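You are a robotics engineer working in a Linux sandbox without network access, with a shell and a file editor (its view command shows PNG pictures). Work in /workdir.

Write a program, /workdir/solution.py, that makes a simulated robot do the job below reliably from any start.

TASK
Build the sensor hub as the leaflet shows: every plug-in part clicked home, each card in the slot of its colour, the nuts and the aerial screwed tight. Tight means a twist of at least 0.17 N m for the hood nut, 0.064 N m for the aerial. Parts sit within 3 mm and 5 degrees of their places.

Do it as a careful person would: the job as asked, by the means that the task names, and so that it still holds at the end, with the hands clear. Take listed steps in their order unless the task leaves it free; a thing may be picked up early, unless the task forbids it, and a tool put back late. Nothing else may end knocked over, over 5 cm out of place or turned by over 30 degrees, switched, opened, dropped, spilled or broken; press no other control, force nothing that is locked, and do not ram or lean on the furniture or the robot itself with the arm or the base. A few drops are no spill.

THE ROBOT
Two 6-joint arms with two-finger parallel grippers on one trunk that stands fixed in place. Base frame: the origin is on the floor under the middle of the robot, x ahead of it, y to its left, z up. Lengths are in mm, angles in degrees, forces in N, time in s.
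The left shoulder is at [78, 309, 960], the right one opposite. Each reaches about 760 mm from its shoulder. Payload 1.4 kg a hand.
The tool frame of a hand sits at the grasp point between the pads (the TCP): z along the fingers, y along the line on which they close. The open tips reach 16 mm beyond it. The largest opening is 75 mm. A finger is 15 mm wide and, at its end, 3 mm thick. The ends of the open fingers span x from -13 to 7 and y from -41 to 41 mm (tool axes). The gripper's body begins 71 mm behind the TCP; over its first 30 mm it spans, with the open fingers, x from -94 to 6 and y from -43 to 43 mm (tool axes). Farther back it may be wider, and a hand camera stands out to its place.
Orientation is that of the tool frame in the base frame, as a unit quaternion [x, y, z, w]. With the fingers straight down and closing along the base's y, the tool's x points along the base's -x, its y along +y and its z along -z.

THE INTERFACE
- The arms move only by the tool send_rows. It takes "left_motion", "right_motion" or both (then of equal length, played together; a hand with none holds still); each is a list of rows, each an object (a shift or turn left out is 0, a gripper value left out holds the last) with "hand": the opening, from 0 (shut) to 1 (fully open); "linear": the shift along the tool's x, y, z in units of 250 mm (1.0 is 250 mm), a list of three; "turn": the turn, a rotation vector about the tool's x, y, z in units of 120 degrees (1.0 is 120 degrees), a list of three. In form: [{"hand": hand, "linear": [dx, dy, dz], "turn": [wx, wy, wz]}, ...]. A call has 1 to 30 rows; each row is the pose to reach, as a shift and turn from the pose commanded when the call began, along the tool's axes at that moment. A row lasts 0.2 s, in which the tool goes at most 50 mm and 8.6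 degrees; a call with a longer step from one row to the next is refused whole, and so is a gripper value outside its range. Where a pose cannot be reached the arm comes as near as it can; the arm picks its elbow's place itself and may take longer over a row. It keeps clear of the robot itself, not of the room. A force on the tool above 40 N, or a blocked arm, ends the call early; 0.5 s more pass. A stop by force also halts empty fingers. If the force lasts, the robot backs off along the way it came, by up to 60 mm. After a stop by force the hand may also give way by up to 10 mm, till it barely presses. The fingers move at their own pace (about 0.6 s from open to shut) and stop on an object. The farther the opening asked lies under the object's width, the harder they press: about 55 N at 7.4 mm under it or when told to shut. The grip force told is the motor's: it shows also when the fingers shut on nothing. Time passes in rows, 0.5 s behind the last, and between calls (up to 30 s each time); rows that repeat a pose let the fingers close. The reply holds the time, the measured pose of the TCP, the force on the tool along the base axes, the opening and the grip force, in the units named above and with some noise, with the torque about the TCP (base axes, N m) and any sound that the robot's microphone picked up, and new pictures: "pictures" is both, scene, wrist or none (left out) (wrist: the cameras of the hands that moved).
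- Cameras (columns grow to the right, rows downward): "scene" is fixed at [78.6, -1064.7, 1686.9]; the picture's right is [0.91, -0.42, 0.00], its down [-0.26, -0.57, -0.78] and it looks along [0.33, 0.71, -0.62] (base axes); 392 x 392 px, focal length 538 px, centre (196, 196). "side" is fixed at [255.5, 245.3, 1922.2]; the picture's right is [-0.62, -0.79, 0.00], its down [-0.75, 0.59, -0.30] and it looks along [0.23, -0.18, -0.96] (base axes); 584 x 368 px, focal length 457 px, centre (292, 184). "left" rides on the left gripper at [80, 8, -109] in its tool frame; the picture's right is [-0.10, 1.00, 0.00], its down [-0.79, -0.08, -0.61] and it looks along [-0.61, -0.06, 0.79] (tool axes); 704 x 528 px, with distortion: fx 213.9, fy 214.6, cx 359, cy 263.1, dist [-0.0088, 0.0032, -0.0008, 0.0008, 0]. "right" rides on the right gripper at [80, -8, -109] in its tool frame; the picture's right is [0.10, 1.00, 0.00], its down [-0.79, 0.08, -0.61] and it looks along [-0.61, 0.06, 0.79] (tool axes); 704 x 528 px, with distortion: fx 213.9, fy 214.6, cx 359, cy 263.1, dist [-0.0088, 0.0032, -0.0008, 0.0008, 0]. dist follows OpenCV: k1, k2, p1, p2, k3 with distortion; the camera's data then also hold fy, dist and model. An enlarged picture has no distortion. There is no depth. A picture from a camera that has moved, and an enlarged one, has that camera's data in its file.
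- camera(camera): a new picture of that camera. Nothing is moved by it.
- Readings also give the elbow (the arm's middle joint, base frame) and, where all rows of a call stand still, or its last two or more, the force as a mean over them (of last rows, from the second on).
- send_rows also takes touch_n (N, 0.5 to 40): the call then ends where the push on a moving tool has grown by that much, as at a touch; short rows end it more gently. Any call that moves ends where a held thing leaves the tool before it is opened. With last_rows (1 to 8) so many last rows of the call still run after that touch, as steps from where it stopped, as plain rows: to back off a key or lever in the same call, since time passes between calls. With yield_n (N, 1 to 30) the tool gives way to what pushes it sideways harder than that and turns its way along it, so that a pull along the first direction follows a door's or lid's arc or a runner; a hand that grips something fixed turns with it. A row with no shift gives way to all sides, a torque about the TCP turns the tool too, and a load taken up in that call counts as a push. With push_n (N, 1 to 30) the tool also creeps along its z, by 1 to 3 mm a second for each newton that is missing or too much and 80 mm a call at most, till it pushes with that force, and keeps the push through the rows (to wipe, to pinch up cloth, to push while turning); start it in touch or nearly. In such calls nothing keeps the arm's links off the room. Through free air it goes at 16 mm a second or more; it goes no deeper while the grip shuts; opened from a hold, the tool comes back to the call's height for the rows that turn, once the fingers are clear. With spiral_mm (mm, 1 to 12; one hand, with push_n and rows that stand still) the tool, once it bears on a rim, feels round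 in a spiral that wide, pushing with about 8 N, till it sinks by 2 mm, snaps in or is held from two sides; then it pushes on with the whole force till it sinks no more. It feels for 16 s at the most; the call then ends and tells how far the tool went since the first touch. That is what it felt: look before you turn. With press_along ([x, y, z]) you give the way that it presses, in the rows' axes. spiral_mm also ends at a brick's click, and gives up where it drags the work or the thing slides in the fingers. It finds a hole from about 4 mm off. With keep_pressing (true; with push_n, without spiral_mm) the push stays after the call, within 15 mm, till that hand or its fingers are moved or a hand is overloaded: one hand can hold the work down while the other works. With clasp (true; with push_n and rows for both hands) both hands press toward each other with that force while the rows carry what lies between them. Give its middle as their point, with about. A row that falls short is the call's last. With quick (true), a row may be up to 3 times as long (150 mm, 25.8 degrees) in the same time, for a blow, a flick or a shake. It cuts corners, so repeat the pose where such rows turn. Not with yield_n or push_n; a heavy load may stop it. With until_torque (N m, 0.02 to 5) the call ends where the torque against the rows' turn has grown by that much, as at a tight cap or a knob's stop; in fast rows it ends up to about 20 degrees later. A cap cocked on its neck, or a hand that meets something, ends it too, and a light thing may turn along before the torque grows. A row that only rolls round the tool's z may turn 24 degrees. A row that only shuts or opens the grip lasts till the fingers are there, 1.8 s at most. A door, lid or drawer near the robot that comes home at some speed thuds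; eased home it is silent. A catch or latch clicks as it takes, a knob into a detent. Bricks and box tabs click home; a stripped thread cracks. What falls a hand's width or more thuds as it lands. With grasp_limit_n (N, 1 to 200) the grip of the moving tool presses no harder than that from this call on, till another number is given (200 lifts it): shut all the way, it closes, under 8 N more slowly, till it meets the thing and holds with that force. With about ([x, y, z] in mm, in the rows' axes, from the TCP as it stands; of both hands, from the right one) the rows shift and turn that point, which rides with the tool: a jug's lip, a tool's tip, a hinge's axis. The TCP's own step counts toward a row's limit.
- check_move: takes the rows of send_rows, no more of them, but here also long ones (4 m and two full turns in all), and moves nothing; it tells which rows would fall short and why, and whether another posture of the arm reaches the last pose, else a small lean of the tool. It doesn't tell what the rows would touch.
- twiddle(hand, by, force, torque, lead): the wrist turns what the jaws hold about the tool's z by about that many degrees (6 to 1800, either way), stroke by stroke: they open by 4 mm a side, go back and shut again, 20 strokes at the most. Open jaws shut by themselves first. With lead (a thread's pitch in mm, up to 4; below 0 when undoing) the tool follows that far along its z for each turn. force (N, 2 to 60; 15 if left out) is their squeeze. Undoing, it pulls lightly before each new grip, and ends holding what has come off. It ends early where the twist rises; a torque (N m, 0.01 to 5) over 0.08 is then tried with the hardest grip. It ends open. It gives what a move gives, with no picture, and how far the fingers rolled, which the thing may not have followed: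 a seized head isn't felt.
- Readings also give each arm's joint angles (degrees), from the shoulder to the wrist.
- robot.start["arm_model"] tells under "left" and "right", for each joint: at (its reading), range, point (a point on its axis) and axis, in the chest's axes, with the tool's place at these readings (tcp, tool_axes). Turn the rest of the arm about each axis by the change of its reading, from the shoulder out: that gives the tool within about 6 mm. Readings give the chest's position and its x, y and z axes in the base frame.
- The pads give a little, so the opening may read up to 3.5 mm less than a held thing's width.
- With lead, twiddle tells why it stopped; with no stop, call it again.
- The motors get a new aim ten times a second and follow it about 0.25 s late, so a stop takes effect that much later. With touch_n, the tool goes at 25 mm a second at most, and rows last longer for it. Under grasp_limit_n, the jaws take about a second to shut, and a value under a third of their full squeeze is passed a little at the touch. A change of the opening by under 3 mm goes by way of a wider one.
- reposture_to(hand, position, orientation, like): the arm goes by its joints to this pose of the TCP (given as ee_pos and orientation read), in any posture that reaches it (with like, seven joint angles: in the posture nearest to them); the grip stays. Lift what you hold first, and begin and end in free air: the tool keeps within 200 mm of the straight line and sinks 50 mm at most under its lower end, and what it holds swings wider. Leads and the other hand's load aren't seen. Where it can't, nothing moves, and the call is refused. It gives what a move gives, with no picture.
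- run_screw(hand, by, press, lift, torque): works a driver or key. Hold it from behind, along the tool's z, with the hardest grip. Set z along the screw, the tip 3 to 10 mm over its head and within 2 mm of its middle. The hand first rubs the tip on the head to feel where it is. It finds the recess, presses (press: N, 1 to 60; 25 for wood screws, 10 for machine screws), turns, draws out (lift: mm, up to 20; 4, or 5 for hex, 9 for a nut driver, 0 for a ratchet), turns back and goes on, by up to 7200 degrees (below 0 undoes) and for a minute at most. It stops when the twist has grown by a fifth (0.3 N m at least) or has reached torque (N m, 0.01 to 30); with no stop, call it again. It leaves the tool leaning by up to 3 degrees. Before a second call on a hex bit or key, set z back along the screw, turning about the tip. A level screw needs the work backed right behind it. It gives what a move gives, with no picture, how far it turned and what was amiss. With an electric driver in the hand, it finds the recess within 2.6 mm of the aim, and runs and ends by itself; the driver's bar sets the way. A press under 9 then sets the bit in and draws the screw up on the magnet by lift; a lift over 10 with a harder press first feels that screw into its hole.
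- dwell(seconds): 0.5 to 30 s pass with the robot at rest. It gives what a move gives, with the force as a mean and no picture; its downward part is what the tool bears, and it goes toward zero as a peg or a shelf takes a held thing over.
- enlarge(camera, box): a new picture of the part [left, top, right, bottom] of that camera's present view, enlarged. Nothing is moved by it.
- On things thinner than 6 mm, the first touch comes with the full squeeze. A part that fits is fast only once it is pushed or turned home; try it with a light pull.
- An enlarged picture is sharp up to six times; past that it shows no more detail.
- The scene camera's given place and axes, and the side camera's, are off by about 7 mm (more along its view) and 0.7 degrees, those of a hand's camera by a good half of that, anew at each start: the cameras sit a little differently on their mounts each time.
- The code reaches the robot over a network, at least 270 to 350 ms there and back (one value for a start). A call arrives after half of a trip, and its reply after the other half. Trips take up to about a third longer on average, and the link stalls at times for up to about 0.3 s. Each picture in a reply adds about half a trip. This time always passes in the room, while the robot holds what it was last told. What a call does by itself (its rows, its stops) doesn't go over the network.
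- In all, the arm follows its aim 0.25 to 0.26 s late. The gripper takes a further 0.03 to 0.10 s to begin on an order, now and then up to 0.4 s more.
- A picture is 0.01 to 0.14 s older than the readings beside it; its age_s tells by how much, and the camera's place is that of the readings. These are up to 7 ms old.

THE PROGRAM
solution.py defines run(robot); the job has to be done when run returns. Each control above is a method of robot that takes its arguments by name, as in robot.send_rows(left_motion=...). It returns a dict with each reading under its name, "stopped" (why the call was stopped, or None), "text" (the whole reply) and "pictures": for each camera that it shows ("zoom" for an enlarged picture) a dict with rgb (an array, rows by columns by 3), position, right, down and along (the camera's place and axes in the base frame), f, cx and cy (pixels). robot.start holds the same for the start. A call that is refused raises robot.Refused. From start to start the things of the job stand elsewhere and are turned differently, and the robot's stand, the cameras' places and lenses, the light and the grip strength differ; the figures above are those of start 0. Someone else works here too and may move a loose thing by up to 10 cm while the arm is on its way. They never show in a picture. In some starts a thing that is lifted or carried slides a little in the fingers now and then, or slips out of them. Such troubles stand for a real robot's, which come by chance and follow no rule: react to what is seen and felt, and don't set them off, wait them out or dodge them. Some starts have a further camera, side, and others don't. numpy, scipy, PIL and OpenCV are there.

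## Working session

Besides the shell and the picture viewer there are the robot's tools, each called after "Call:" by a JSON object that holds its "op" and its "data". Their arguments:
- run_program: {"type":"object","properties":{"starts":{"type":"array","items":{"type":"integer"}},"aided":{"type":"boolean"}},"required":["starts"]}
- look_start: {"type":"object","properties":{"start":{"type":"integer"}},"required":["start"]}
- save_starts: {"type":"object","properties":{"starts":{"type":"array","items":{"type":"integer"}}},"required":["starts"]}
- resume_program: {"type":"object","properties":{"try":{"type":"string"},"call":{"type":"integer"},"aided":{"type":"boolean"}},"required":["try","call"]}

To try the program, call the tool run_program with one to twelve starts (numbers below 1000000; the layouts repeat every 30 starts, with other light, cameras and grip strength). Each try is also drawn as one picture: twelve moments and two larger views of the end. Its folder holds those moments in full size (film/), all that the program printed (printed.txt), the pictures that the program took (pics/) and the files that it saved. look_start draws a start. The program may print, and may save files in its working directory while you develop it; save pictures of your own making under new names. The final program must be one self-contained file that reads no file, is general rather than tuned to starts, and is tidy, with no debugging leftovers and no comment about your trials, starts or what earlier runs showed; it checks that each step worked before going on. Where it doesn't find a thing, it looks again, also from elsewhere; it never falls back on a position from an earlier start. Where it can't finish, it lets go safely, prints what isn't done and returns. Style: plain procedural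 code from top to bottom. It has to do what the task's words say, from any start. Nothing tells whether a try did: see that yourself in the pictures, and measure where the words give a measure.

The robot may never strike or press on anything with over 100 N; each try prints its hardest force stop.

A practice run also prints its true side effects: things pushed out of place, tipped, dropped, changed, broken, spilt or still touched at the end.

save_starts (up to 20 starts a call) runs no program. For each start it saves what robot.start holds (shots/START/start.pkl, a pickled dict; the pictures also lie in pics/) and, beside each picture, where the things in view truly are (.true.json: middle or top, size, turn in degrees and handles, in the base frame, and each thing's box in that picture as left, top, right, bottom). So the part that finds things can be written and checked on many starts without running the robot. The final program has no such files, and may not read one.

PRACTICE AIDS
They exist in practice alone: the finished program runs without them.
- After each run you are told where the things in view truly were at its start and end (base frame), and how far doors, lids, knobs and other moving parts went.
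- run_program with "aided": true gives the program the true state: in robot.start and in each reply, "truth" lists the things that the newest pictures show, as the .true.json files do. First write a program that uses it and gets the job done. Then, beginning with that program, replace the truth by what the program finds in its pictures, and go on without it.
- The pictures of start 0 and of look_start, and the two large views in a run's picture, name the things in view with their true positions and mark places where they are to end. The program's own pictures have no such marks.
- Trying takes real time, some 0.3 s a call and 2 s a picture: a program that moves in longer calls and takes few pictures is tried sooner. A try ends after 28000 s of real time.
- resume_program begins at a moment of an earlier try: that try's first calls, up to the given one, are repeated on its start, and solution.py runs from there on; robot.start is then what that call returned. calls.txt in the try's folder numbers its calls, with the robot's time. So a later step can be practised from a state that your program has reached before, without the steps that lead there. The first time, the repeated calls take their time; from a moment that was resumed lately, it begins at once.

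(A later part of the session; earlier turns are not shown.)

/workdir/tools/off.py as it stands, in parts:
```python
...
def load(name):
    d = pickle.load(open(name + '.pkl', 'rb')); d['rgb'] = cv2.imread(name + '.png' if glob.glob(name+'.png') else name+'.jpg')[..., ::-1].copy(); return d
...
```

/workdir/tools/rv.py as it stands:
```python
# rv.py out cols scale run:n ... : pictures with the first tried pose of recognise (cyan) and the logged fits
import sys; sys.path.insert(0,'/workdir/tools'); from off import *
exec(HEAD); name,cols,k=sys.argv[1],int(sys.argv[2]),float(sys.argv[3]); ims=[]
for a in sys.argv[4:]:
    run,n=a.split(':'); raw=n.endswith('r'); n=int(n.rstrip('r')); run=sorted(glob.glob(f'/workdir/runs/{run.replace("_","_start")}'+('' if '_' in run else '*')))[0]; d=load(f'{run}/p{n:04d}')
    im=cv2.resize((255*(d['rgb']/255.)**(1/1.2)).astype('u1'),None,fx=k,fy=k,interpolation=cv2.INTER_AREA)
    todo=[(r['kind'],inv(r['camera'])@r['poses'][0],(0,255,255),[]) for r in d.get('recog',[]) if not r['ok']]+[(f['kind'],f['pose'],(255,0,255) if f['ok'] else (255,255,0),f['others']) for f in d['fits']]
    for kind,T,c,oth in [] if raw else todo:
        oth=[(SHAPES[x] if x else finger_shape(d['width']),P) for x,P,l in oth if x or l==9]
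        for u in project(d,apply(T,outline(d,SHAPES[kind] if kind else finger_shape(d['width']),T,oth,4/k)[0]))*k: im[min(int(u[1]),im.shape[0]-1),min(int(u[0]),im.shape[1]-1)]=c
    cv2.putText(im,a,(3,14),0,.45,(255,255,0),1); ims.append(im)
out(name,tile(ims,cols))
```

View /workdir/v/a.png

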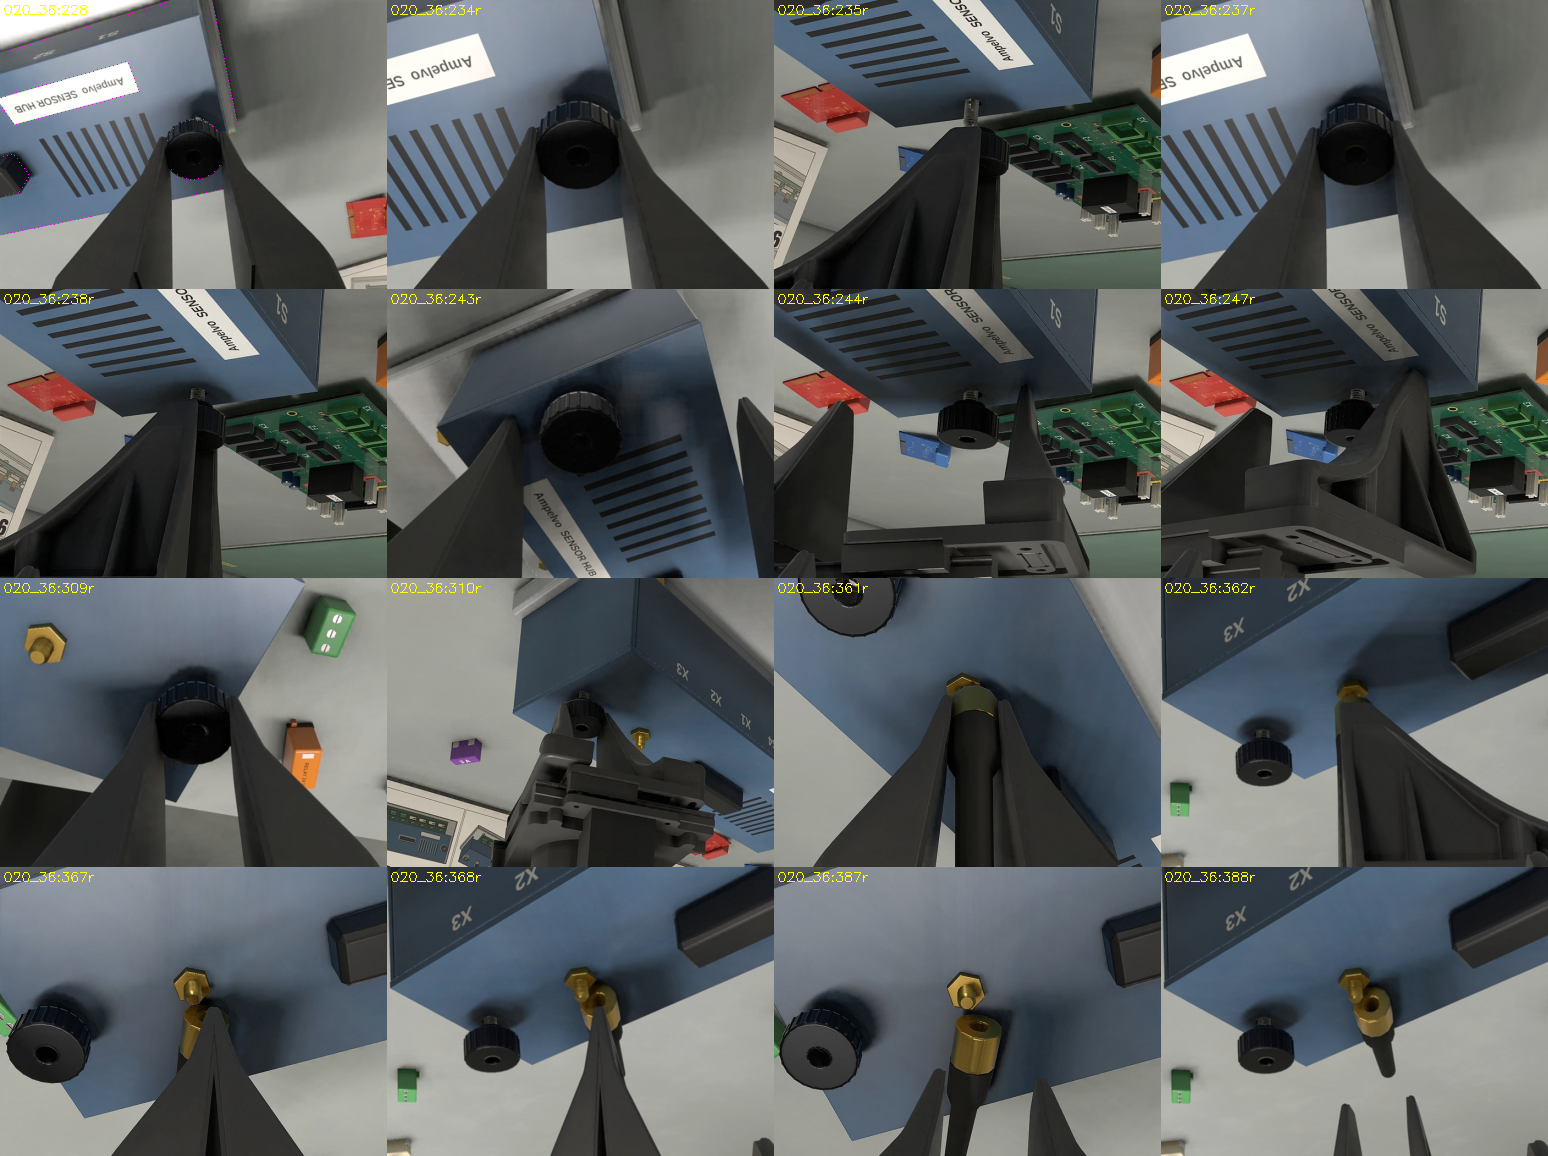

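```bash
cd /workdir && for s in 61 38; do echo == $s; grep -n -A28 "t[0-9]* drag" runs/020_start$s/log.txt | grep -v "see p.* ok\|recog\|CHECK" | head -60 | cut -c1-190; done
```

```text
== 61
115:[108] t222 drag [480.   97.3 736. ] yaw -91.0 lean 0.3 to [396. 100. 740.] yaw -100.0 lean 0.0
122-[117] t237   drag -> [479.6  97.6 736.3] yaw -91.0 lean 0.4
123-[117] t237 pick left fuse fit w10 open26 tilt0 at [369.1  23.  740. ] yaw -170.3 lean 0.0 q[37. 49. 83. 43. 91. 48.]
124-[120] t249 lose fuse [369.  23. 749.]
125-[120] t249   confirm -> fuse False
126-[121] t249   pick -> False width 25.4
127:[121] t249 drag [479.6  97.6 736.3] yaw -91.0 lean 0.4 to [396. 100. 740.] yaw -100.0 lean 0.0
128-[125]    > send_rows stopped in row 19 (left hand): the arm was blocked (forearm on the other arm); the commanded pose is now the measured one the left forearm leant on something, up to 
129-[127]    see p127 l chassis NO sh 0.12 chi -1 srch 14 d [-4.   2.4  2.  -0.3  1.1 -0.3] sd [1.3 1.8 0.8 0.5 0.6 1.1] 0.3s
130-[127] t262   drag -> [479.6  97.6 736.3] yaw -91.0 lean 0.4
131:[127] t262 drag [479.6  97.6 736.3] yaw -91.0 lean 0.4 to [396. 100. 740.] yaw -100.0 lean 0.0
132-[128] REFUSED reposture_to it found no way there; nothing moved
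133-[129] REFUSED reposture_to it found no way there; nothing moved
134-[130]    > send_rows None stops so far: 1
135-[131]    > send_rows None stops so far: 1
136-[132]    > reposture_to None stops so far: 1
137-[133]    > send_rows None stops so far: 1
138-[135]    see p135 l chassis NO sh 0.13 chi -1 srch 15 d [-4.2  1.  -0.8 -0.2 -0.2  1.1] sd [0.7 0.6 1.6 1.5 0.5 0.2] 0.3s
139-[135] t280   drag -> [479.6  97.6 736.3] yaw -91.0 lean 0.4
140:[135] t280 drag [479.6  97.6 736.3] yaw -91.0 lean 0.4 to [396. 100. 740.] yaw -100.0 lean 0.0
141-[136]    > send_rows None stops so far: 1
142-[137]    > send_rows None stops so far: 1
143-[138]    > send_rows None stops so far: 1
144-[140]    see p140 l chassis NO sh 0.14 chi -1 srch 14 d [-5.5  1.7 -0.7 -0.1 -0.3  0.8] sd [0.7 0.5 1.5 0.9 0.4 0.2] 0.2s
145-[140] t294   drag -> [479.6  97.6 736.3] yaw -91.0 lean 0.4
146:[140] t294 drag [479.6  97.6 736.3] yaw -91.0 lean 0.4 to [396. 100. 740.] yaw -100.0 lean 0.0
147-[141]    > send_rows None stops so far: 1
148-[142]    > send_rows None stops so far: 1
149-[143]    > send_rows None stops so far: 1
150-[145]    see p145 l chassis NO sh 0.15 chi -1 srch 15 d [-5.1  1.7 -1.5 -0.2 -0.3  1.2] sd [0.7 0.5 1.6 1.4 0.5 0.2] 0.2s
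151-[145] t308   drag -> [479.6  97.6 736.3] yaw -91.0 lean 0.4
152:[145] t308 drag [479.6  97.6 736.3] yaw -91.0 lean 0.4 to [396. 100. 740.] yaw -100.0 lean 0.0
153-[146]    > send_rows None stops so far: 1
154-[147]    > send_rows None stops so far: 1
155-[148]    > send_rows None stops so far: 1
156-[150]    see p150 l chassis NO sh 0.17 chi -1 srch 15 d [-5.1  2.  -1.  -0.1  0.1  0.9] sd [1.1 1.  2.6 1.1 0.9 0.6] 0.2s
157-[150] t323   drag -> [479.6  97.6 736.3] yaw -91.0 lean 0.4
158:[150] t323 drag [479.6  97.6 736.3] yaw -91.0 lean 0.4 to [396. 100. 740.] yaw -100.0 lean 0.0
159-[151]    > send_rows None stops so far: 1
160-[152]    > send_rows None stops so far: 1
161-[153]    > send_rows None stops so far: 1
162-[155]    see p155 l chassis NO sh 0.15 chi -1 srch 15 d [-3.6  0.9 -1.3 -0.2 -0.   1. ] sd [0.7 0.5 1.5 0.9 0.4 0.2] 0.3s
163-[155] t336   drag -> [479.6  97.6 736.3] yaw -91.0 lean 0.4
164:[155] t336 drag [479.6  97.6 736.3] yaw -91.0 lean 0.4 to [396. 100. 740.] yaw -100.0 lean 0.0
165-[156]    > send_rows None stops so far: 1
166-[157]    > send_rows None stops so far: 1
167-[158]    > send_rows None stops so far: 1
168-[160]    see p160 l chassis NO sh 0.16 chi -1 srch 14 d [-4.9  2.1 -0.9 -0.1 -0.4  0.9] sd [0.7 0.6 1.7 1.7 0.5 0.3] 0.3s
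169-[160] t351   drag -> [479.6  97.6 736.3] yaw -91.0 lean 0.4
170:[160] t351 drag [479.6  97.6 736.3] yaw -91.0 lean 0.4 to [396. 100. 740.] yaw -100.0 lean 0.0
171-[161]    > send_rows None stops so far: 1
172-[162]    > send_rows None stops so far: 1
173-[163]    > send_rows None stops so far: 1
174-[165]    see p165 l chassis NO sh 0.13 chi -1 srch 15 d [-4.2  1.7 -0.7 -0.3  0.1  0.8] sd [1.6 1.5 3.8 1.5 1.4 0.9] 0.3s
175-[165] t366   drag -> [479.6  97.6 736.3] yaw -91.0 lean 0.4
177-[165] t366 do_job ===== board [0. 0.]
178-[165] t366 pick left board fit w39 open55 tilt1 at [545.9 390.7 749.3] yaw -98.9 lean 1.4 q[  -6.   60.   60.   56.   90. -104.]
179-[166]    > send_rows None stops so far: 1
180-[167]    > send_rows None stops so far: 1
182-[168] t372   confirm -> board True
== 38
115:[108] t237 drag [512.5 -14.3 735.9] yaw 91.1 lean 0.1 to [404. -40. 740.] yaw -90.0 lean 0.0
122-[118] t265   settle -> True [0.6 1.6 0.2] F[1. 0. 0.]
123-[119] t271   settle -> True [0.8 0.2 0.2] F[-0. -1.  0.]
126-[131] t295   drag -> [467.2 -37.6 740.1] yaw 50.2 lean 0.0
127-[131] t295 pick right flex fit w24 open40 tilt10 at [ 388.2 -197.5  740. ] yaw -111.1 lean 0.0 q[ 16.  33. 114.  23.  96.  41.]
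129-[134] t313   confirm -> flex True
130-[135] t318   settle -> True [ 0.5 -0.   0.2] F[-0. -0. -1.]
132-[137] t322   settle -> True [ 0.5 -0.5  0.1] F[-1.  0. -0.]
133-[138] t323   close_on -> True width 23.0 of 24.0
134-[139] t325   pick -> True width 23.0
135-[139] t325 put_down right [ 362. -245.  740.] yaw 180.0 lean 0.0
137-[142] t333   settle -> True [1.2 0.5 0.3] F[-0. -1.  1.]
138-[143] t338   bear -> [1.3 0.6 0.3] F[-2. -1.  2.]
140-[146] t340   confirm -> flex True
141:[146] t340 drag [467.2 -37.5 740.1] yaw 50.2 lean 0.0 to [412. -40. 740.] yaw -90.0 lean 0.0
144-[154] t364   settle -> True [0.5 0.9 0.1] F[ 1. -0.  1.]
145-[155] t370   settle -> True [0.7 0.5 0.2] F[1. 0. 0.]
146-[157]    > send_rows stopped in row 18 (left hand): the arm was blocked (arm near the other arm); the commanded pose is now the measured one stops so far: 1 | stopped in row 18 (left han
147-[158]    > reposture_to None stops so far: 1
148-[159]    > reposture_to None stops so far: 1
149-[160]    > send_rows None stops so far: 1
150-[161]    > send_rows None stops so far: 1
151-[162]    > send_rows None stops so far: 1
154-[164] t382   drag -> [463.9 -32.1 739.9] yaw 43.7 lean 0.0
155:[164] t382 drag [463.9 -32.1 739.9] yaw 43.7 lean 0.0 to [412. -40. 740.] yaw -90.0 lean 0.0
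156-[165]    > send_rows None stops so far: 1
157-[166]    > send_rows None stops so far: 1
158-[167]    > send_rows None stops so far: 1
161-[170]    > send_rows None stops so far: 1
164-[173]    > send_rows None stops so far: 1
165-[174]    > send_rows None stops so far: 1
166-[174] t419   settle -> True [ 1.6 -3.2  0.3] F[-1.  0.  0.]
167-[175]    > send_rows None stops so far: 1
168-[176]    > send_rows None stops so far: 1
169-[177]    > send_rows None stops so far: 1
170-[178]    > send_rows None stops so far: 1
171-[178] t429   settle -> False [ 16.  160.3   2.9] F[1. 1. 0.]
172-[179]    > send_rows None stops so far: 1
173-[180]    > send_rows None stops so far: 1
174-[181]    > send_rows None stops so far: 1
177-[183] t433   drag -> [463.8 -32.2 739.6] yaw 43.8 lean 0.1
178:[183] t433 drag [463.8 -32.2 739.6] yaw 43.8 lean 0.1 to [412. -40. 740.] yaw -90.0 lean 0.0
179-[184]    > send_rows None stops so far: 1
180-[185]    > send_rows None stops so far: 1
181-[186]    > send_rows None stops so far: 1
182-[187]    see p187 l board NO sh 0.65 chi -1 srch 15 d [ 1.1  0.4  0.4  0.5  0.2 -0.2] sd [1.3 0.9 0.6 0.2 0.2 0.2] 0.3s
185-[188]    see p188 l chassis NO sh 0.39 chi -1 srch 29 d [ 7.   6.3 -2.1  0.6  0.8  2.6] sd [0.7 1.  0.8 0.2 0.4 0.5] 0.2s
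186-[188] t453   drag -> [463.8 -32.2 739.5] yaw 43.8 lean 0.1
187:[188] t453 drag [463.8 -32.2 739.5] yaw 43.8 lean 0.1 to [412. -40. 740.] yaw -90.0 lean 0.0
188-[189]    > send_rows None stops so far: 1
189-[190]    > send_rows None stops so far: 1
190-[191]    > send_rows None stops so far: 1
192-[193]    see p193 l chassis NO sh 0.36 chi -1 srch 30 d [ 3.8  7.7 -0.4  1.4  1.   2.4] sd [0.6 0.8 0.8 0.2 0.4 0.4] 0.2s
193-[193] t470   drag -> [463.9 -32.3 739.5] yaw 43.8 lean 0.1
194:[193] t470 drag [463.9 -32.3 739.5] yaw 43.8 lean 0.1 to [412. -40. 740.] yaw -90.0 lean 0.0
195-[194]    > send_rows None stops so far: 1
196-[195]    > send_rows None stops so far: 1
197-[197]    see p197 l chassis NO sh 0.74 chi 345 srch 31 d [ 4.3  8.7 -1.3 -0.3  0.   3.3] sd [0.5 0.6 0.6 0.2 0.2 0.2] 0.3s
198-[197] t484   drag -> [463.9 -32.3 739.5] yaw 43.8 lean 0.1
199:[197] t484 drag [463.9 -32.3 739.5] yaw 43.8 lean 0.1 to [412. -40. 740.] yaw -90.0 lean 0.0
```

```bash
cd /workdir && export OMP_NUM_THREADS=1; sed -n '112,131p' runs/020_start61/log.txt | cut -c1-420; sed -n '141,147p' runs/020_start38/log.txt | cut -c1-420; grep -h "stopped in\|REFUSED" runs/020_start*/log.txt | sed 's/.*send_rows//; s/| stops.*//' | cut -c1-210 | sort | uniq -c | sort -rn | head -40; python3 tools/rv.py a 4 0.55 020_61:114 020_61:116 020_61:120 020_61:126 020_38:152 020_38:153 020_38:188 020_38:197
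```

```text
[105] t220   bear -> [ 7.6 20.7  2. ] F[ 0.  1. -0.]
[108]    see p108 l nut ok sh 0.76 chi 6 srch 6 d [-4.7  0.3  9.3 -0.3 -0.3  3.6] sd [1.8 0.6 3.5 2.7 2.8 2.7] 0.1s
[108] t222   confirm -> nut True
[108] t222 drag [480.   97.3 736. ] yaw -91.0 lean 0.3 to [396. 100. 740.] yaw -100.0 lean 0.0
[113]    see p113 l chassis ok sh 0.84 chi 7 srch 13 d [ 1.1 -2.1  2.3 -0.5  0.1  0.1] sd [0.2 0.3 1.  0.2 0.2 0.1] 0.2s
[115]    see p115 r chassis ok sh 0.81 chi 5 srch 15 d [-0.2  0.8  2.2 -0.5 -0.2 -0.2] sd [0.9 0.5 1.5 0.3 0.2 0.1] 0.3s
[115]    see p115 r board ok sh 0.74 chi 4 srch 12 d [ 0.1 -0.2 -1.9  0.2 -0.4  0.1] sd [12.8  0.9  8.8  3.1  0.9  0.2] 0.4s
[116]    see p116 r fuse ok sh 0.81 chi 1 srch 6 d [-0.3 -2.4 -4.8 -2.2  0.3 -0.2] sd [0.7 3.7 8.7 3.1 3.1 3.1] 0.1s
[116]   recog p116 fuse 12 YES [369.  23. 749.] -170 0 0.4s
[117]    see p117 r chassis ok sh 0.84 chi 2 srch 12 d [ 0.6 -0.4  1.1 -0.3 -0.1 -0. ] sd [0.9 0.5 1.4 0.2 0.2 0.1] 0.3s
[117] t237   drag -> [479.6  97.6 736.3] yaw -91.0 lean 0.4
[117] t237 pick left fuse fit w10 open26 tilt0 at [369.1  23.  740. ] yaw -170.3 lean 0.0 q[37. 49. 83. 43. 91. 48.]
[120] t249 lose fuse [369.  23. 749.]
[120] t249   confirm -> fuse False
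[121] t249   pick -> False width 25.4
[121] t249 drag [479.6  97.6 736.3] yaw -91.0 lean 0.4 to [396. 100. 740.] yaw -100.0 lean 0.0
[125]    > send_rows stopped in row 19 (left hand): the arm was blocked (forearm on the other arm); the commanded pose is now the measured one the left forearm leant on something, up to 12 N | stops so far: 1 | stopped in row 19 (left hand): the arm was blocked (forearm on the other arm); the commanded pose is now the measured one
[127]    see p127 l chassis NO sh 0.12 chi -1 srch 14 d [-4.   2.4  2.  -0.3  1.1 -0.3] sd [1.3 1.8 0.8 0.5 0.6 1.1] 0.3s
[127] t262   drag -> [479.6  97.6 736.3] yaw -91.0 lean 0.4
[127] t262 drag [479.6  97.6 736.3] yaw -91.0 lean 0.4 to [396. 100. 740.] yaw -100.0 lean 0.0
[146] t340 drag [467.2 -37.5 740.1] yaw 50.2 lean 0.0 to [412. -40. 740.] yaw -90.0 lean 0.0
[150]    see p150 l chassis ok sh 0.85 chi 21 srch 36 d [ 0.1  6.3 -2.2  0.   0.1 -0.1] sd [0.6 0.7 0.9 0.2 0.2 0.2] 0.3s
[153]    see p153 r chassis ok sh 0.85 chi 7 srch 16 d [-0.3  1.8 -3.4  0.   0.2 -0. ] sd [0.9 0.2 1.2 0.2 0.2 0.1] 0.3s
[154] t364   settle -> True [0.5 0.9 0.1] F[ 1. -0.  1.]
[155] t370   settle -> True [0.7 0.5 0.2] F[1. 0. 0.]
[157]    > send_rows stopped in row 18 (left hand): the arm was blocked (arm near the other arm); the commanded pose is now the measured one stops so far: 1 | stopped in row 18 (left hand): the arm was blocked (arm near the other arm); the commanded pose is now the measured one
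[158]    > reposture_to None stops so far: 1
      1 [194] REFUSED reposture_to it found no way there; nothing moved
      1 [193] REFUSED reposture_to it found no way there; nothing moved
      1 [185] REFUSED reposture_to it found no way there; nothing moved
      1 [129] REFUSED reposture_to it found no way there; nothing moved
      1 [128] REFUSED reposture_to it found no way there; nothing moved
      1  stopped in row 8 (right hand): the arm was blocked; the commanded pose is now the measured one stops so far: 3, the hardest at 40 N | stopped in row 8 (right hand): the arm was blocked; the commanded pose is n
      1  stopped in row 8 (right hand): the arm was blocked; the commanded pose is now the measured one stops so far: 2, the hardest at 40 N | stopped in row 8 (right hand): the arm was blocked; the commanded pose is n
      1  stopped in row 8 (left hand): the force on the tool passed its limit at 40 N (the readings are from after the stop); the commanded pose is now the measured one stops so far: 7, the hardest at 46 N | stopped in
      1  stopped in row 8 (left hand): the force on the tool passed its limit at 40 N (the readings are from after the stop); the commanded pose is now the measured one stops so far: 1, the hardest at 40 N | stopped in
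      1  stopped in row 7 (right hand): the arm was blocked; the commanded pose is now the measured one stops so far: 3 | stopped in row 7 (right hand): the arm was blocked; the commanded pose is now the measured one
      1  stopped in row 7 (right hand): the arm was blocked; the commanded pose is now the measured one stops so far: 2 | stopped in row 7 (right hand): the arm was blocked; the commanded pose is now the measured one
      1  stopped in row 7 (left hand): the force on the tool passed its limit at 40 N (the readings are from after the stop); the commanded pose is now the measured one stops so far: 2, the hardest at 40 N | stopped in
      1  stopped in row 7 (left hand): the arm was blocked; the commanded pose is now the measured one stops so far: 10, the hardest at 46 N | stopped in row 7 (left hand): the arm was blocked; the commanded pose is no
      1  stopped in row 6 (left hand): the arm was blocked (hand on something outside); the commanded pose is now the measured one stops so far: 6, the hardest at 46 N | stopped in row 6 (left hand): the arm was blocke
      1  stopped in row 5 (right hand): the arm was blocked; the commanded pose is now the measured one stops so far: 1 | stopped in row 5 (right hand): the arm was blocked; the commanded pose is now the measured one
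      1  stopped in row 5 (left hand): the force on the tool passed its limit at 46 N (the readings are from after the stop); the commanded pose is now the measured one stops so far: 4, the hardest at 46 N | stopped in
      1  stopped in row 5 (left hand): the force on the tool passed its limit at 46 N (the readings are from after the stop); the commanded pose is now the measured one stops so far: 2, the hardest at 46 N | stopped in
      1  stopped in row 4 (right hand): the force on the tool passed its limit at 40 N (the readings are from after the stop); the commanded pose is now the measured one stops so far: 1, the hardest at 40 N | stopped i
      1  stopped in row 4 (left hand): the force on the tool passed its limit at 40 N (the readings are from after the stop); the commanded pose is now the measured one stops so far: 3, the hardest at 46 N | stopped in
      1  stopped in row 4 (left hand): the force on the tool passed its limit at 40 N (the readings are from after the stop); the commanded pose is now the measured one stops so far: 1, the hardest at 40 N | stopped in
      1  stopped in row 30 (left hand): the arm was blocked; the commanded pose is now the measured one stops so far: 5, the hardest at 40 N | stopped in row 30 (left hand): the arm was blocked; the commanded pose is n
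      1  stopped in row 30 (left hand): the arm was blocked; the commanded pose is now the measured one stops so far: 4, the hardest at 40 N | stopped in row 30 (left hand): the arm was blocked; the commanded pose is n
      1  stopped in row 30 (left hand): the arm was blocked; the commanded pose is now the measured one stops so far: 3, the hardest at 40 N | stopped in row 30 (left hand): the arm was blocked; the commanded pose is n
      1  stopped in row 3 (right hand): the force on the tool passed its limit at 40 N (the readings are from after the stop); the commanded pose is now the measured one stops so far: 2, the hardest at 40 N | stopped i
      1  stopped in row 21 (left hand): the arm was blocked; the commanded pose is now the measured one the left forearm leant on something, up to 17 N 
      1  stopped in row 20 (left hand): the force on the tool passed its limit at 40 N (the readings are from after the stop); the commanded pose is now the measured one stops so far: 1, the hardest at 40 N | stopped i
      1  stopped in row 2 (left hand): the arm was blocked (hand on something outside); the commanded pose is now the measured one stops so far: 5, the hardest at 46 N | stopped in row 2 (left hand): the arm was blocke
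      1  stopped in row 19 (left hand): the arm was blocked (forearm on the other arm); the commanded pose is now the measured one the left forearm leant on something, up to 12 N 
      1  stopped in row 18 (left hand): the arm was blocked (arm near the other arm); the commanded pose is now the measured one stops so far: 1 | stopped in row 18 (left hand): the arm was blocked (arm near the other 
      1  stopped in row 16 (right hand): the force on the tool passed its limit at 40 N (the readings are from after the stop); the commanded pose is now the measured one heard: pop 
      1  stopped in row 10 (left hand): the force on the tool passed its limit at 40 N (the readings are from after the stop); the commanded pose is now the measured one the left forearm leant on something, up to 21 N 
      1  stopped in row 10 (left hand): the arm was blocked (arm near the other arm); the commanded pose is now the measured one stops so far: 2 | stopped in row 10 (left hand): the arm was blocked (arm near the other 
      1  stopped in row 1 (right hand): the arm was blocked (arm near the other arm); the commanded pose is now the measured one stops so far: 3 | stopped in row 1 (right hand): the arm was blocked (arm near the other 
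      1  stopped in row 1 (left hand): the held thing left the tool; the commanded pose is now the measured one stops so far: 3 | stopped in row 1 (left hand): the held thing left the tool; the commanded pose is now th
      1  stopped in row 1 (left hand): the held thing left the tool; the commanded pose is now the measured one stops so far: 2 | stopped in row 1 (left hand): the held thing left the tool; the commanded pose is now th
      1  stopped in row 1 (left hand): the force on the tool passed its limit at 40 N (the readings are from after the stop); the commanded pose is now the measured one stops so far: 2, the hardest at 40 N | stopped in
      1  stopped in row 1 (left hand): the force on the tool passed its limit at 40 N (the readings are from after the stop); the commanded pose is now the measured one stops so far: 1, the hardest at 40 N | stopped in
      1  row 5 steps farther than a row can; nothing moved
      1  row 4 steps farther than a row can; nothing movedTraceback (most recent call last):
  File "/workdir/tools/rv.py", line 5, in <module>
    run,n=a.split(':'); raw=n.endswith('r'); n=int(n.rstrip('r')); run=sorted(glob.glob(f'/workdir/runs/{run.replace("_","_start")}'+('' if '_' in run else '*')))[0]; d=load(f'{run}/p{n:04d}')
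                                                                                                                                                                         ~~~~^^^^^^^^^^^^^^^^^^^
  File "/workdir/tools/off.py", line 5, in load
    d = pickle.load(open(name + '.pkl', 'rb')); d['rgb'] = cv2.imread(name + '.png' if glob.glob(name+'.png') else name+'.jpg')[..., ::-1].copy(); return d
                    ~~~~^^^^^^^^^^^^^^^^^^^^^
FileNotFoundError: [Errno 2] No such file or directory: '/workdir/runs/020_start61/p0114.pkl'
```

View /workdir/runs/020_start61/film.png

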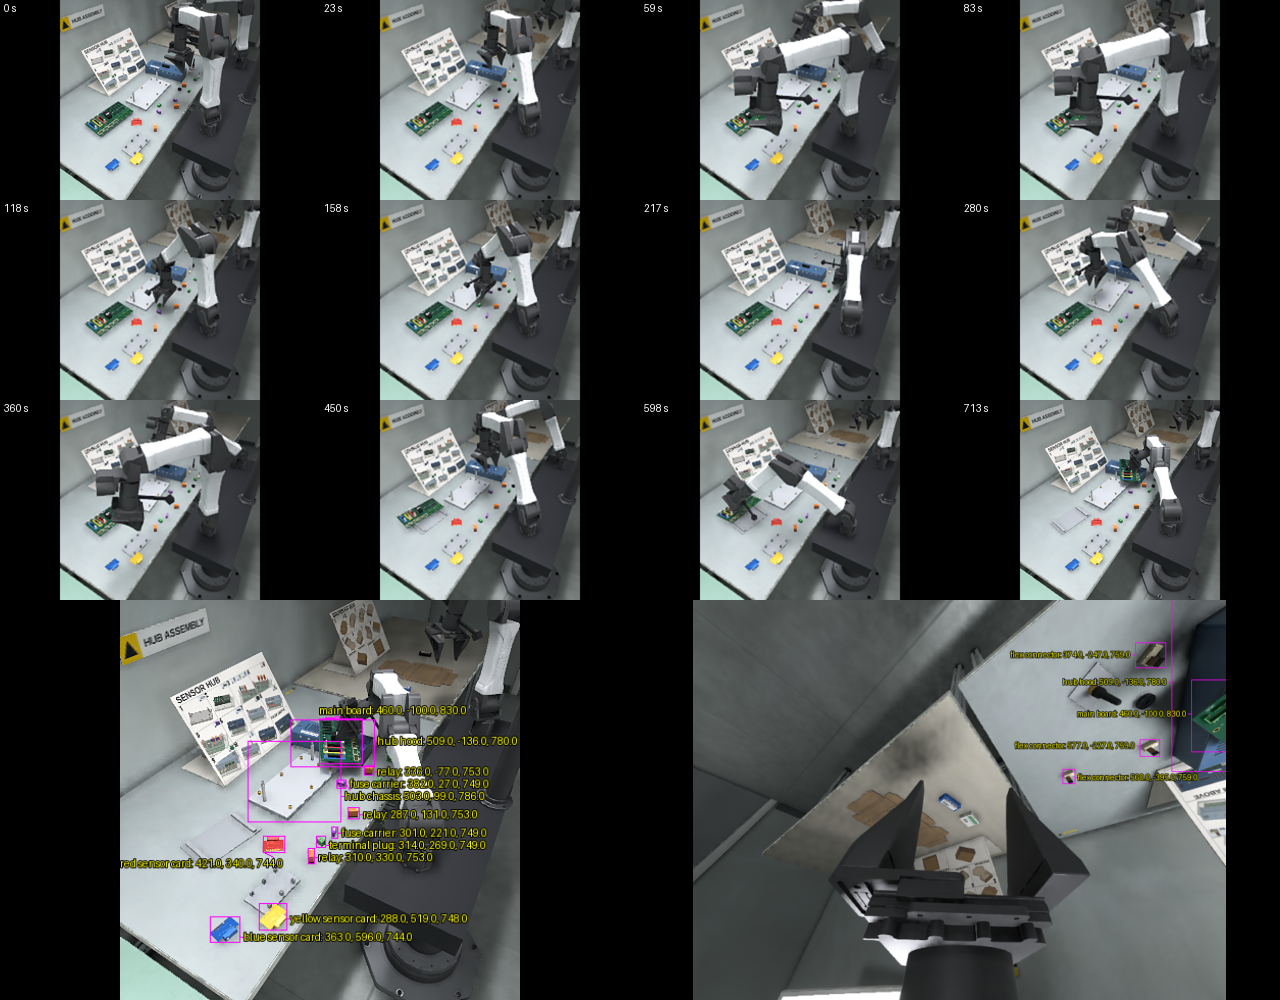

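```bash
cd /workdir && cat > tools/qa.py <<'E'
# qa.py run a b : q and q-aim per call ; qa.py run : calls where they differ much
import sys,pickle,numpy as np
np.set_printoptions(precision=0,suppress=True,linewidth=200)
run=sys.argv[1].replace('_','_start'); C=pickle.load(open(f'/workdir/runs/{run}/calls.pkl','rb'))
a,b=(int(sys.argv[2]),int(sys.argv[3])) if len(sys.argv)>2 else (1,len(C)); last=None
for i,(name,k,r,A) in enumerate(C,1):
    if a<=i<=b and 'time' in r and name!='enlarge':
        bad={h:A[h]['aim'] is not None and np.abs(A[h]['q']-A[h]['aim']).max()>6 for h in A}
        if len(sys.argv)>2 or (any(bad.values()) and bad!=last): print(i,name[:4],f"{r['time']:.0f}",*[f"{h[0]} {A[h]['q']} {A[h]['q']-A[h]['aim'] if A[h]['aim'] is not None else ''} j2={r[h+'_joint angles'][2]}" for h in A if len(sys.argv)>2 or bad[h]],(r['stopped'] or '')[:40])
        last=bad
E
python3 tools/qa.py 020_61 100 131; for s in 30 31 36 38 65 66 67 90 91 95 96; do echo == $s; python3 tools/qa.py 020_$s | head -5; done
```

```text
100 send 210 l [48. 55. 73. 47. 90. 26.] [ 0. -1. -0.  0. -0.  0.] j2=0.0 r [-48.   6.  93.  70.  88.  -6.] [0. 0. 0. 0. 0. 0.] j2=0.0 
101 send 211 l [48. 52. 72. 53. 90. 26.] [-0.  1.  1. -1. -0.  0.] j2=0.0 r [-48.   6.  93.  70.  88.  -6.] [0. 0. 0. 0. 0. 0.] j2=0.0 
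102 send 217 l [ 69.  50.  77.  49.  91. -95.] [ 0. -1.  0.  0.  0.  1.] j2=0.0 r [-48.   6.  93.  70.  88.  -6.] [0. 0. 0. 0. 0. 0.] j2=0.0 
104 send 219 l [ 70.  51.  78.  48.  91. -95.] [ 1. -2.  0.  3.  1.  1.] j2=0.0 r [-48.   6.  93.  70.  88.  -6.] [0. 0. 0. 0. 0. 0.] j2=0.0 
105 send 220 l [ 70.  51.  78.  48.  91. -95.] [ 1. -4. -1.  5.  3.  2.] j2=0.0 r [-48.   6.  93.  70.  88.  -6.] [0. 0. 0. 0. 0. 0.] j2=0.0 
106 send 221 l [ 70.  51.  78.  48.  91. -95.] [ 1. -4. -1.  5.  3.  2.] j2=0.0 r [-48.   6.  93.  70.  88.  -6.] [0. 0. 0. 0. 0. 0.] j2=0.0 
107 send 222 l [ 70.  51.  77.  49.  91. -95.] [ 0.  5.  4. -8. -0. -0.] j2=0.0 r [-48.   6.  93.  70.  88.  -6.] [0. 0. 0. 0. 0. 0.] j2=0.0 
109 send 225 l [ 70.  51.  77.  49.  91. -95.] [119.  48. -18. -19.   3. -86.] j2=0.0 r [-48.   6.  93.  70.  88.  -6.] [0. 0. 0. 0. 0. 0.] j2=0.0 
110 send 227 l [ 70.  51.  77.  49.  91. -95.] [ 10.   6.   6. -11.   0.  -4.] j2=0.0 r [-48.   6.  93.  70.  88.  -6.] [0. 0. 0. 0. 0. 0.] j2=0.0 
111 send 230 l [ 26.  51.  66.  57.  91. -78.] [11.  7.  1. -9.  2. -3.] j2=0.0 r [-48.   6.  93.  70.  88.  -6.] [0. 0. 0. 0. 0. 0.] j2=0.0 
114 send 237 l [ 26.  51.  66.  57.  91. -78.] [11.  7.  1. -9.  2. -3.] j2=0.0 r [31. 57. 26. 85. 89.  4.] [ 0. -3. -9. 17. -0. -0.] j2=0.0 
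118 send 247 l [ 26.  51.  66.  57.  91. -78.] [11.  7.  1. -9.  2. -3.] j2=0.0 r [31. 58. 23. 87. 89.  4.] [ 79.  52. -69.  17.   2.  10.] j2=0.0 
119 send 249 l [ 27.  51.  66.  57.  91. -78.] [ -10.    6.  -14.    6.    1. -126.] j2=0.0 r [31. 58. 23. 87. 89.  4.] [ 79.  52. -70.  17.   2.  10.] j2=0.0 
122 send 253 l [ 27.  51.  65.  57.  91. -78.] [ 36.  21.  15. -24.   2. -33.] j2=0.0 r [31. 58. 23. 87. 89.  4.] [ 79.  52. -70.  17.   2.  10.] j2=0.0 
123 send 256 l [ -3.  59.  50.  61.  96. -34.] [ 46.  56. -45.  -6.   7. -25.] j2=0.0 r [31. 58. 23. 87. 89.  4.] [ 79.  52. -70.  17.   2.  10.] j2=0.0 
124 send 257 l [ -3.  59.  50.  61.  96. -34.] [ 46.  56. -45.  -6.   7. -25.] j2=0.0 r [31. 58. 22. 87. 89.  4.] [ 79.  52. -70.  17.   2.  10.] j2=0.0 
125 send 262 l [  38.   52.   90.   25.  123. -105.] [ 22.   8.  25. -41.  33. -30.] j2=0.0 r [31. 58. 22. 87. 89.  3.] [ 80.  52. -71.  17.   2.  10.] j2=0.0 stopped in row 19 (left hand): the arm w
128 send 273 l [-46.  10.  90.  68.  90.  -8.] [ 3.  8. -5.  1.  2. -0.] j2=0.0 r [31. 58. 22. 87. 89.  3.] [ 80.  52. -71.  17.   2.  10.] j2=0.0 
129 send 274 l [-46.  10.  90.  68.  90.  -8.] [ 3.  8. -5.  1.  2. -0.] j2=0.0 r [31. 58. 23. 87. 89.  3.] [ 80.  53. -70.  16.   2.  10.] j2=0.0 
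130 repo 275 l [-46.  10.  90.  68.  90.  -8.] [ 0.  0.  0. -0.  0. -0.] j2=0.0 r [31. 58. 23. 87. 89.  3.] [ 80.  53. -70.  16.   2.  10.] j2=0.0 
131 send 280 l [ 15.  44.  65.  65.  90. -75.] [-0. -1.  1. -0. -0.  0.] j2=0.0 r [31. 58. 23. 87. 89.  3.] [ 80.  53. -70.  16.   2.  10.] j2=0.0 
== 30
292 send 706 r [  37.   84.   14.   83.   89. -113.] [-0.  4. -7.  4. -0.  0.] j2=0.0 
311 send 761 l [36. 75. 28. 81. 90. 45.] [-0. -4.  7. -4. -0.  0.] j2=0.0 
== 31
124 send 278 r [34. 46. 79. 31. 96. 14.] [-2.  1. -2. -6.  4. -1.] j2=0.0 
126 send 282 r [ 40.  35.  97.  27. 101.  27.] [-3.  1. -1. -5.  6. -1.] j2=0.0 
166 send 380 l [ 69.  49.  73.  53.  90. -86.] [ 0. -6. -4.  8. -1. -3.] j2=0.0 
240 send 518 l [  56.   67.   37.   83.   97. -106.] [ 112.   46.  -60.   34.   20. -110.] j2=0.0 r [17. 41. 91. 48. 88. -1.] [-23.  12. -24.  14.  -0.   1.] j2=0.0 
290 send 622 r [-16. -49. 130.  87. 109.  99.] [-47. -89.  75.  27.  14.  82.] j2=0.0 
== 36
242 twid 637 l [ 26.  37.  88.  49.  88. -85.] [  7. -10.  19. -12.   1. -88.] j2=0.0 
334 send 947 l [  51.   67.   24.   82.   86. -105.] [-0. -3.  6. -7. -0.  0.] j2=0.0 
366 twid 1079 r [30. 46. 69. 60. 86. 60.] [-6. -7. 13. -7. -1. 65.] j2=0.0 the grip shut on nothing
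== 38
123 send 284 l [26. 63. 46. 55. 88. -1.] [-1. -1.  0. 12.  1. -0.] j2=0.0 
129 send 295 l [25. 72. 24. 76. 87. -8.] [-0.  1.  6. -6. -0. -0.] j2=0.0 
157 send 375 l [ 29.  48.  78.  23. 107.  27.] [-1. -5.  4. 11.  5. 10.] j2=0.0 r [35. 40. 92. 48. 93. 14.] [-4. -1.  2.  0.  3. -9.] j2=0.0 stopped in row 18 (left hand): the arm w
170 send 408 r [35. 30. 66. 80. 90. -4.] [ -0.  -2. -21.  22.  -0.  -0.] j2=0.0 
181 send 433 l [ 33.  50.  75.  31. 123.  56.] [  0.   6.   8. -13.  -0.   0.] j2=0.0 r [35. 30. 65. 78. 89. -5.] [ -1.  -9.  23. -11.  -1.  -1.] j2=0.0 
== 65
141 send 331 r [32. 48. 76. 21. 94.  2.] [-1.  1. -1. -6.  3. -2.] j2=0.0 
237 send 576 l [ 23.  36.  75.  48.  50. -31.] [ 0. -2.  0. -3.  6. -1.] j2=0.0 
262 send 649 r [ 52.  57.  59.  42. 110.  51.] [-0. -7. -4. -5.  3. -0.] j2=0.0 
276 send 691 r [ 52.  58.  57.  43. 110.  50.] [-0. -7. -4. -5.  3. -0.] j2=0.0 
309 send 824 l [-50.   2. 100.  67.  83.  -9.] [-1. -6.  5. -6. -4. -0.] j2=0.0 r [29. 46. 66. 19. 76. -8.] [  0. -14.   4. -11.  -2.   3.] j2=0.0 
== 66
284 send 715 r [ 54.  57.  56.  42. 118.  47.] [ 0. -7. -3. -3.  6. -1.] j2=0.0 
338 send 874 r [ 50.  56.  61.  43. 109.  45.] [ 0. -8. -4. -4.  4.  0.] j2=0.0 
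351 send 910 r [ 50.  56.  60.  43. 109.  45.] [ 0. -8. -4. -4.  4. -0.] j2=0.0 
422 send 1104 r [ 46.  56.  54.  53. 104.  43.] [ 0. -7. -3. -1.  2. -0.] j2=0.0 
== 67
91 send 188 r [ 23.  42.  87.  42.  91. 108.] [-0.  1. -2. -7. -0.  0.] j2=0.0 
93 send 192 l [ 19.  30. 106.  37.  94.  96.] [-2.  1. -2. -6.  4.  0.] j2=0.0 r [ 24.  30. 106.  36.  92. 108.] [-1.  1. -2. -6.  1.  2.] j2=0.0 
263 send 651 r [ 55.  59.  54.  43. 120.  40.] [-0. -6. -3. -4.  4. -1.] j2=0.0 
276 send 686 r [ 55.  59.  56.  41. 120.  43.] [ 0. -9. -4. -6.  6. -0.] j2=0.0 
290 send 724 r [ 55.  59.  57.  41. 120.  43.] [ 0. -8. -4. -6.  6. -0.] j2=0.0 
== 90
350 send 856 r [36. 57. 64. 58. 90. 36.] [ 0. -7. -3.  2. -3.  0.] j2=0.0 
362 send 891 r [15. 46. 78. 54. 91. 15.] [-1. -6. -2.  7.  1. -1.] j2=0.0 
481 send 1158 r [ 33.  56.  61.  29.  85. -12.] [ 0. -4. 11. -9.  1. -0.] j2=0.0 
1035 send 2405 l [ 55.  61.  60.  55.  91. -81.] [ 1. -7. -1.  4.  2.  0.] j2=0.0 r [-56.   6. 103.  63.  80. -14.] [ -7.  -4.  15. -13.  -7.  -7.] j2=0.0 
1037 send 2409 r [-56.   6. 103.  63.  80. -14.] [ -7.  -4.  15. -13.  -7.  -7.] j2=0.0 
== 91
106 send 236 l [ 70.  50.  74.  53.  91. -89.] [ 1. -3. -3.  6.  1.  1.] j2=0.0 
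126 send 285 l [ 17.  41.  41.  83.  93. -74.] [  2. -14.  23.  -6.   2.   2.] j2=0.0 r [31. 63. 43. 58. 89.  4.] [  0.  -2.  15. -13.  -0.   0.] j2=0.0 
224 send 600 r [30. 60. 50. 51. 88.  3.] [  0.  -1.  10. -10.  -0.   0.] j2=0.0 
245 send 658 l [ 20.  41.  97.  29.  92. -84.] [ 0. -4. -4. -7.  2. -3.] j2=0.0 r [ 38.  38.  92.  30. 101.  23.] [ -3.   2.   4. -12.   6.  -1.] j2=0.0 
250 send 668 r [39. 42. 88. 30. 98.  4.] [ 0.  1.  3. -7.  1. -1.] j2=0.0 
== 95
258 send 665 r [ 34.  49.  78.  50.  89. -55.] [-0. -6. -3.  1.  5. -0.] j2=0.0 
325 send 837 l [47. 65. 45. 60. 94. 46.] [-0. -8. -3. -0. -2. -0.] j2=0.0 
474 send 1297 l [42. 58. 25. 81. 86. -7.] [ 0. -3.  5. -6.  0.  1.] j2=0.0 
489 send 1332 r [43. 57. 29. 80. 88. -5.] [-0. -4.  9. -7. -0.  0.] j2=0.0 
539 send 1434 l [42. 59. 22. 80. 87. -7.] [ 0. -2.  1. -7.  1.  0.] j2=0.0 
== 96
304 send 732 l [ 40.  58.  60.  54.  78. -46.] [-0. -7. -4. -1.  1. -0.] j2=0.0 
326 send 792 r [ 40.  47.  82.  50.  88. -51.] [ 0. -6. -3.  2.  4.  0.] j2=0.0 
501 send 1256 r [ 65.  86.  73. -80. 116. -92.] [ 0. -3. -2. -7.  0.  1.] j2=0.0 
```

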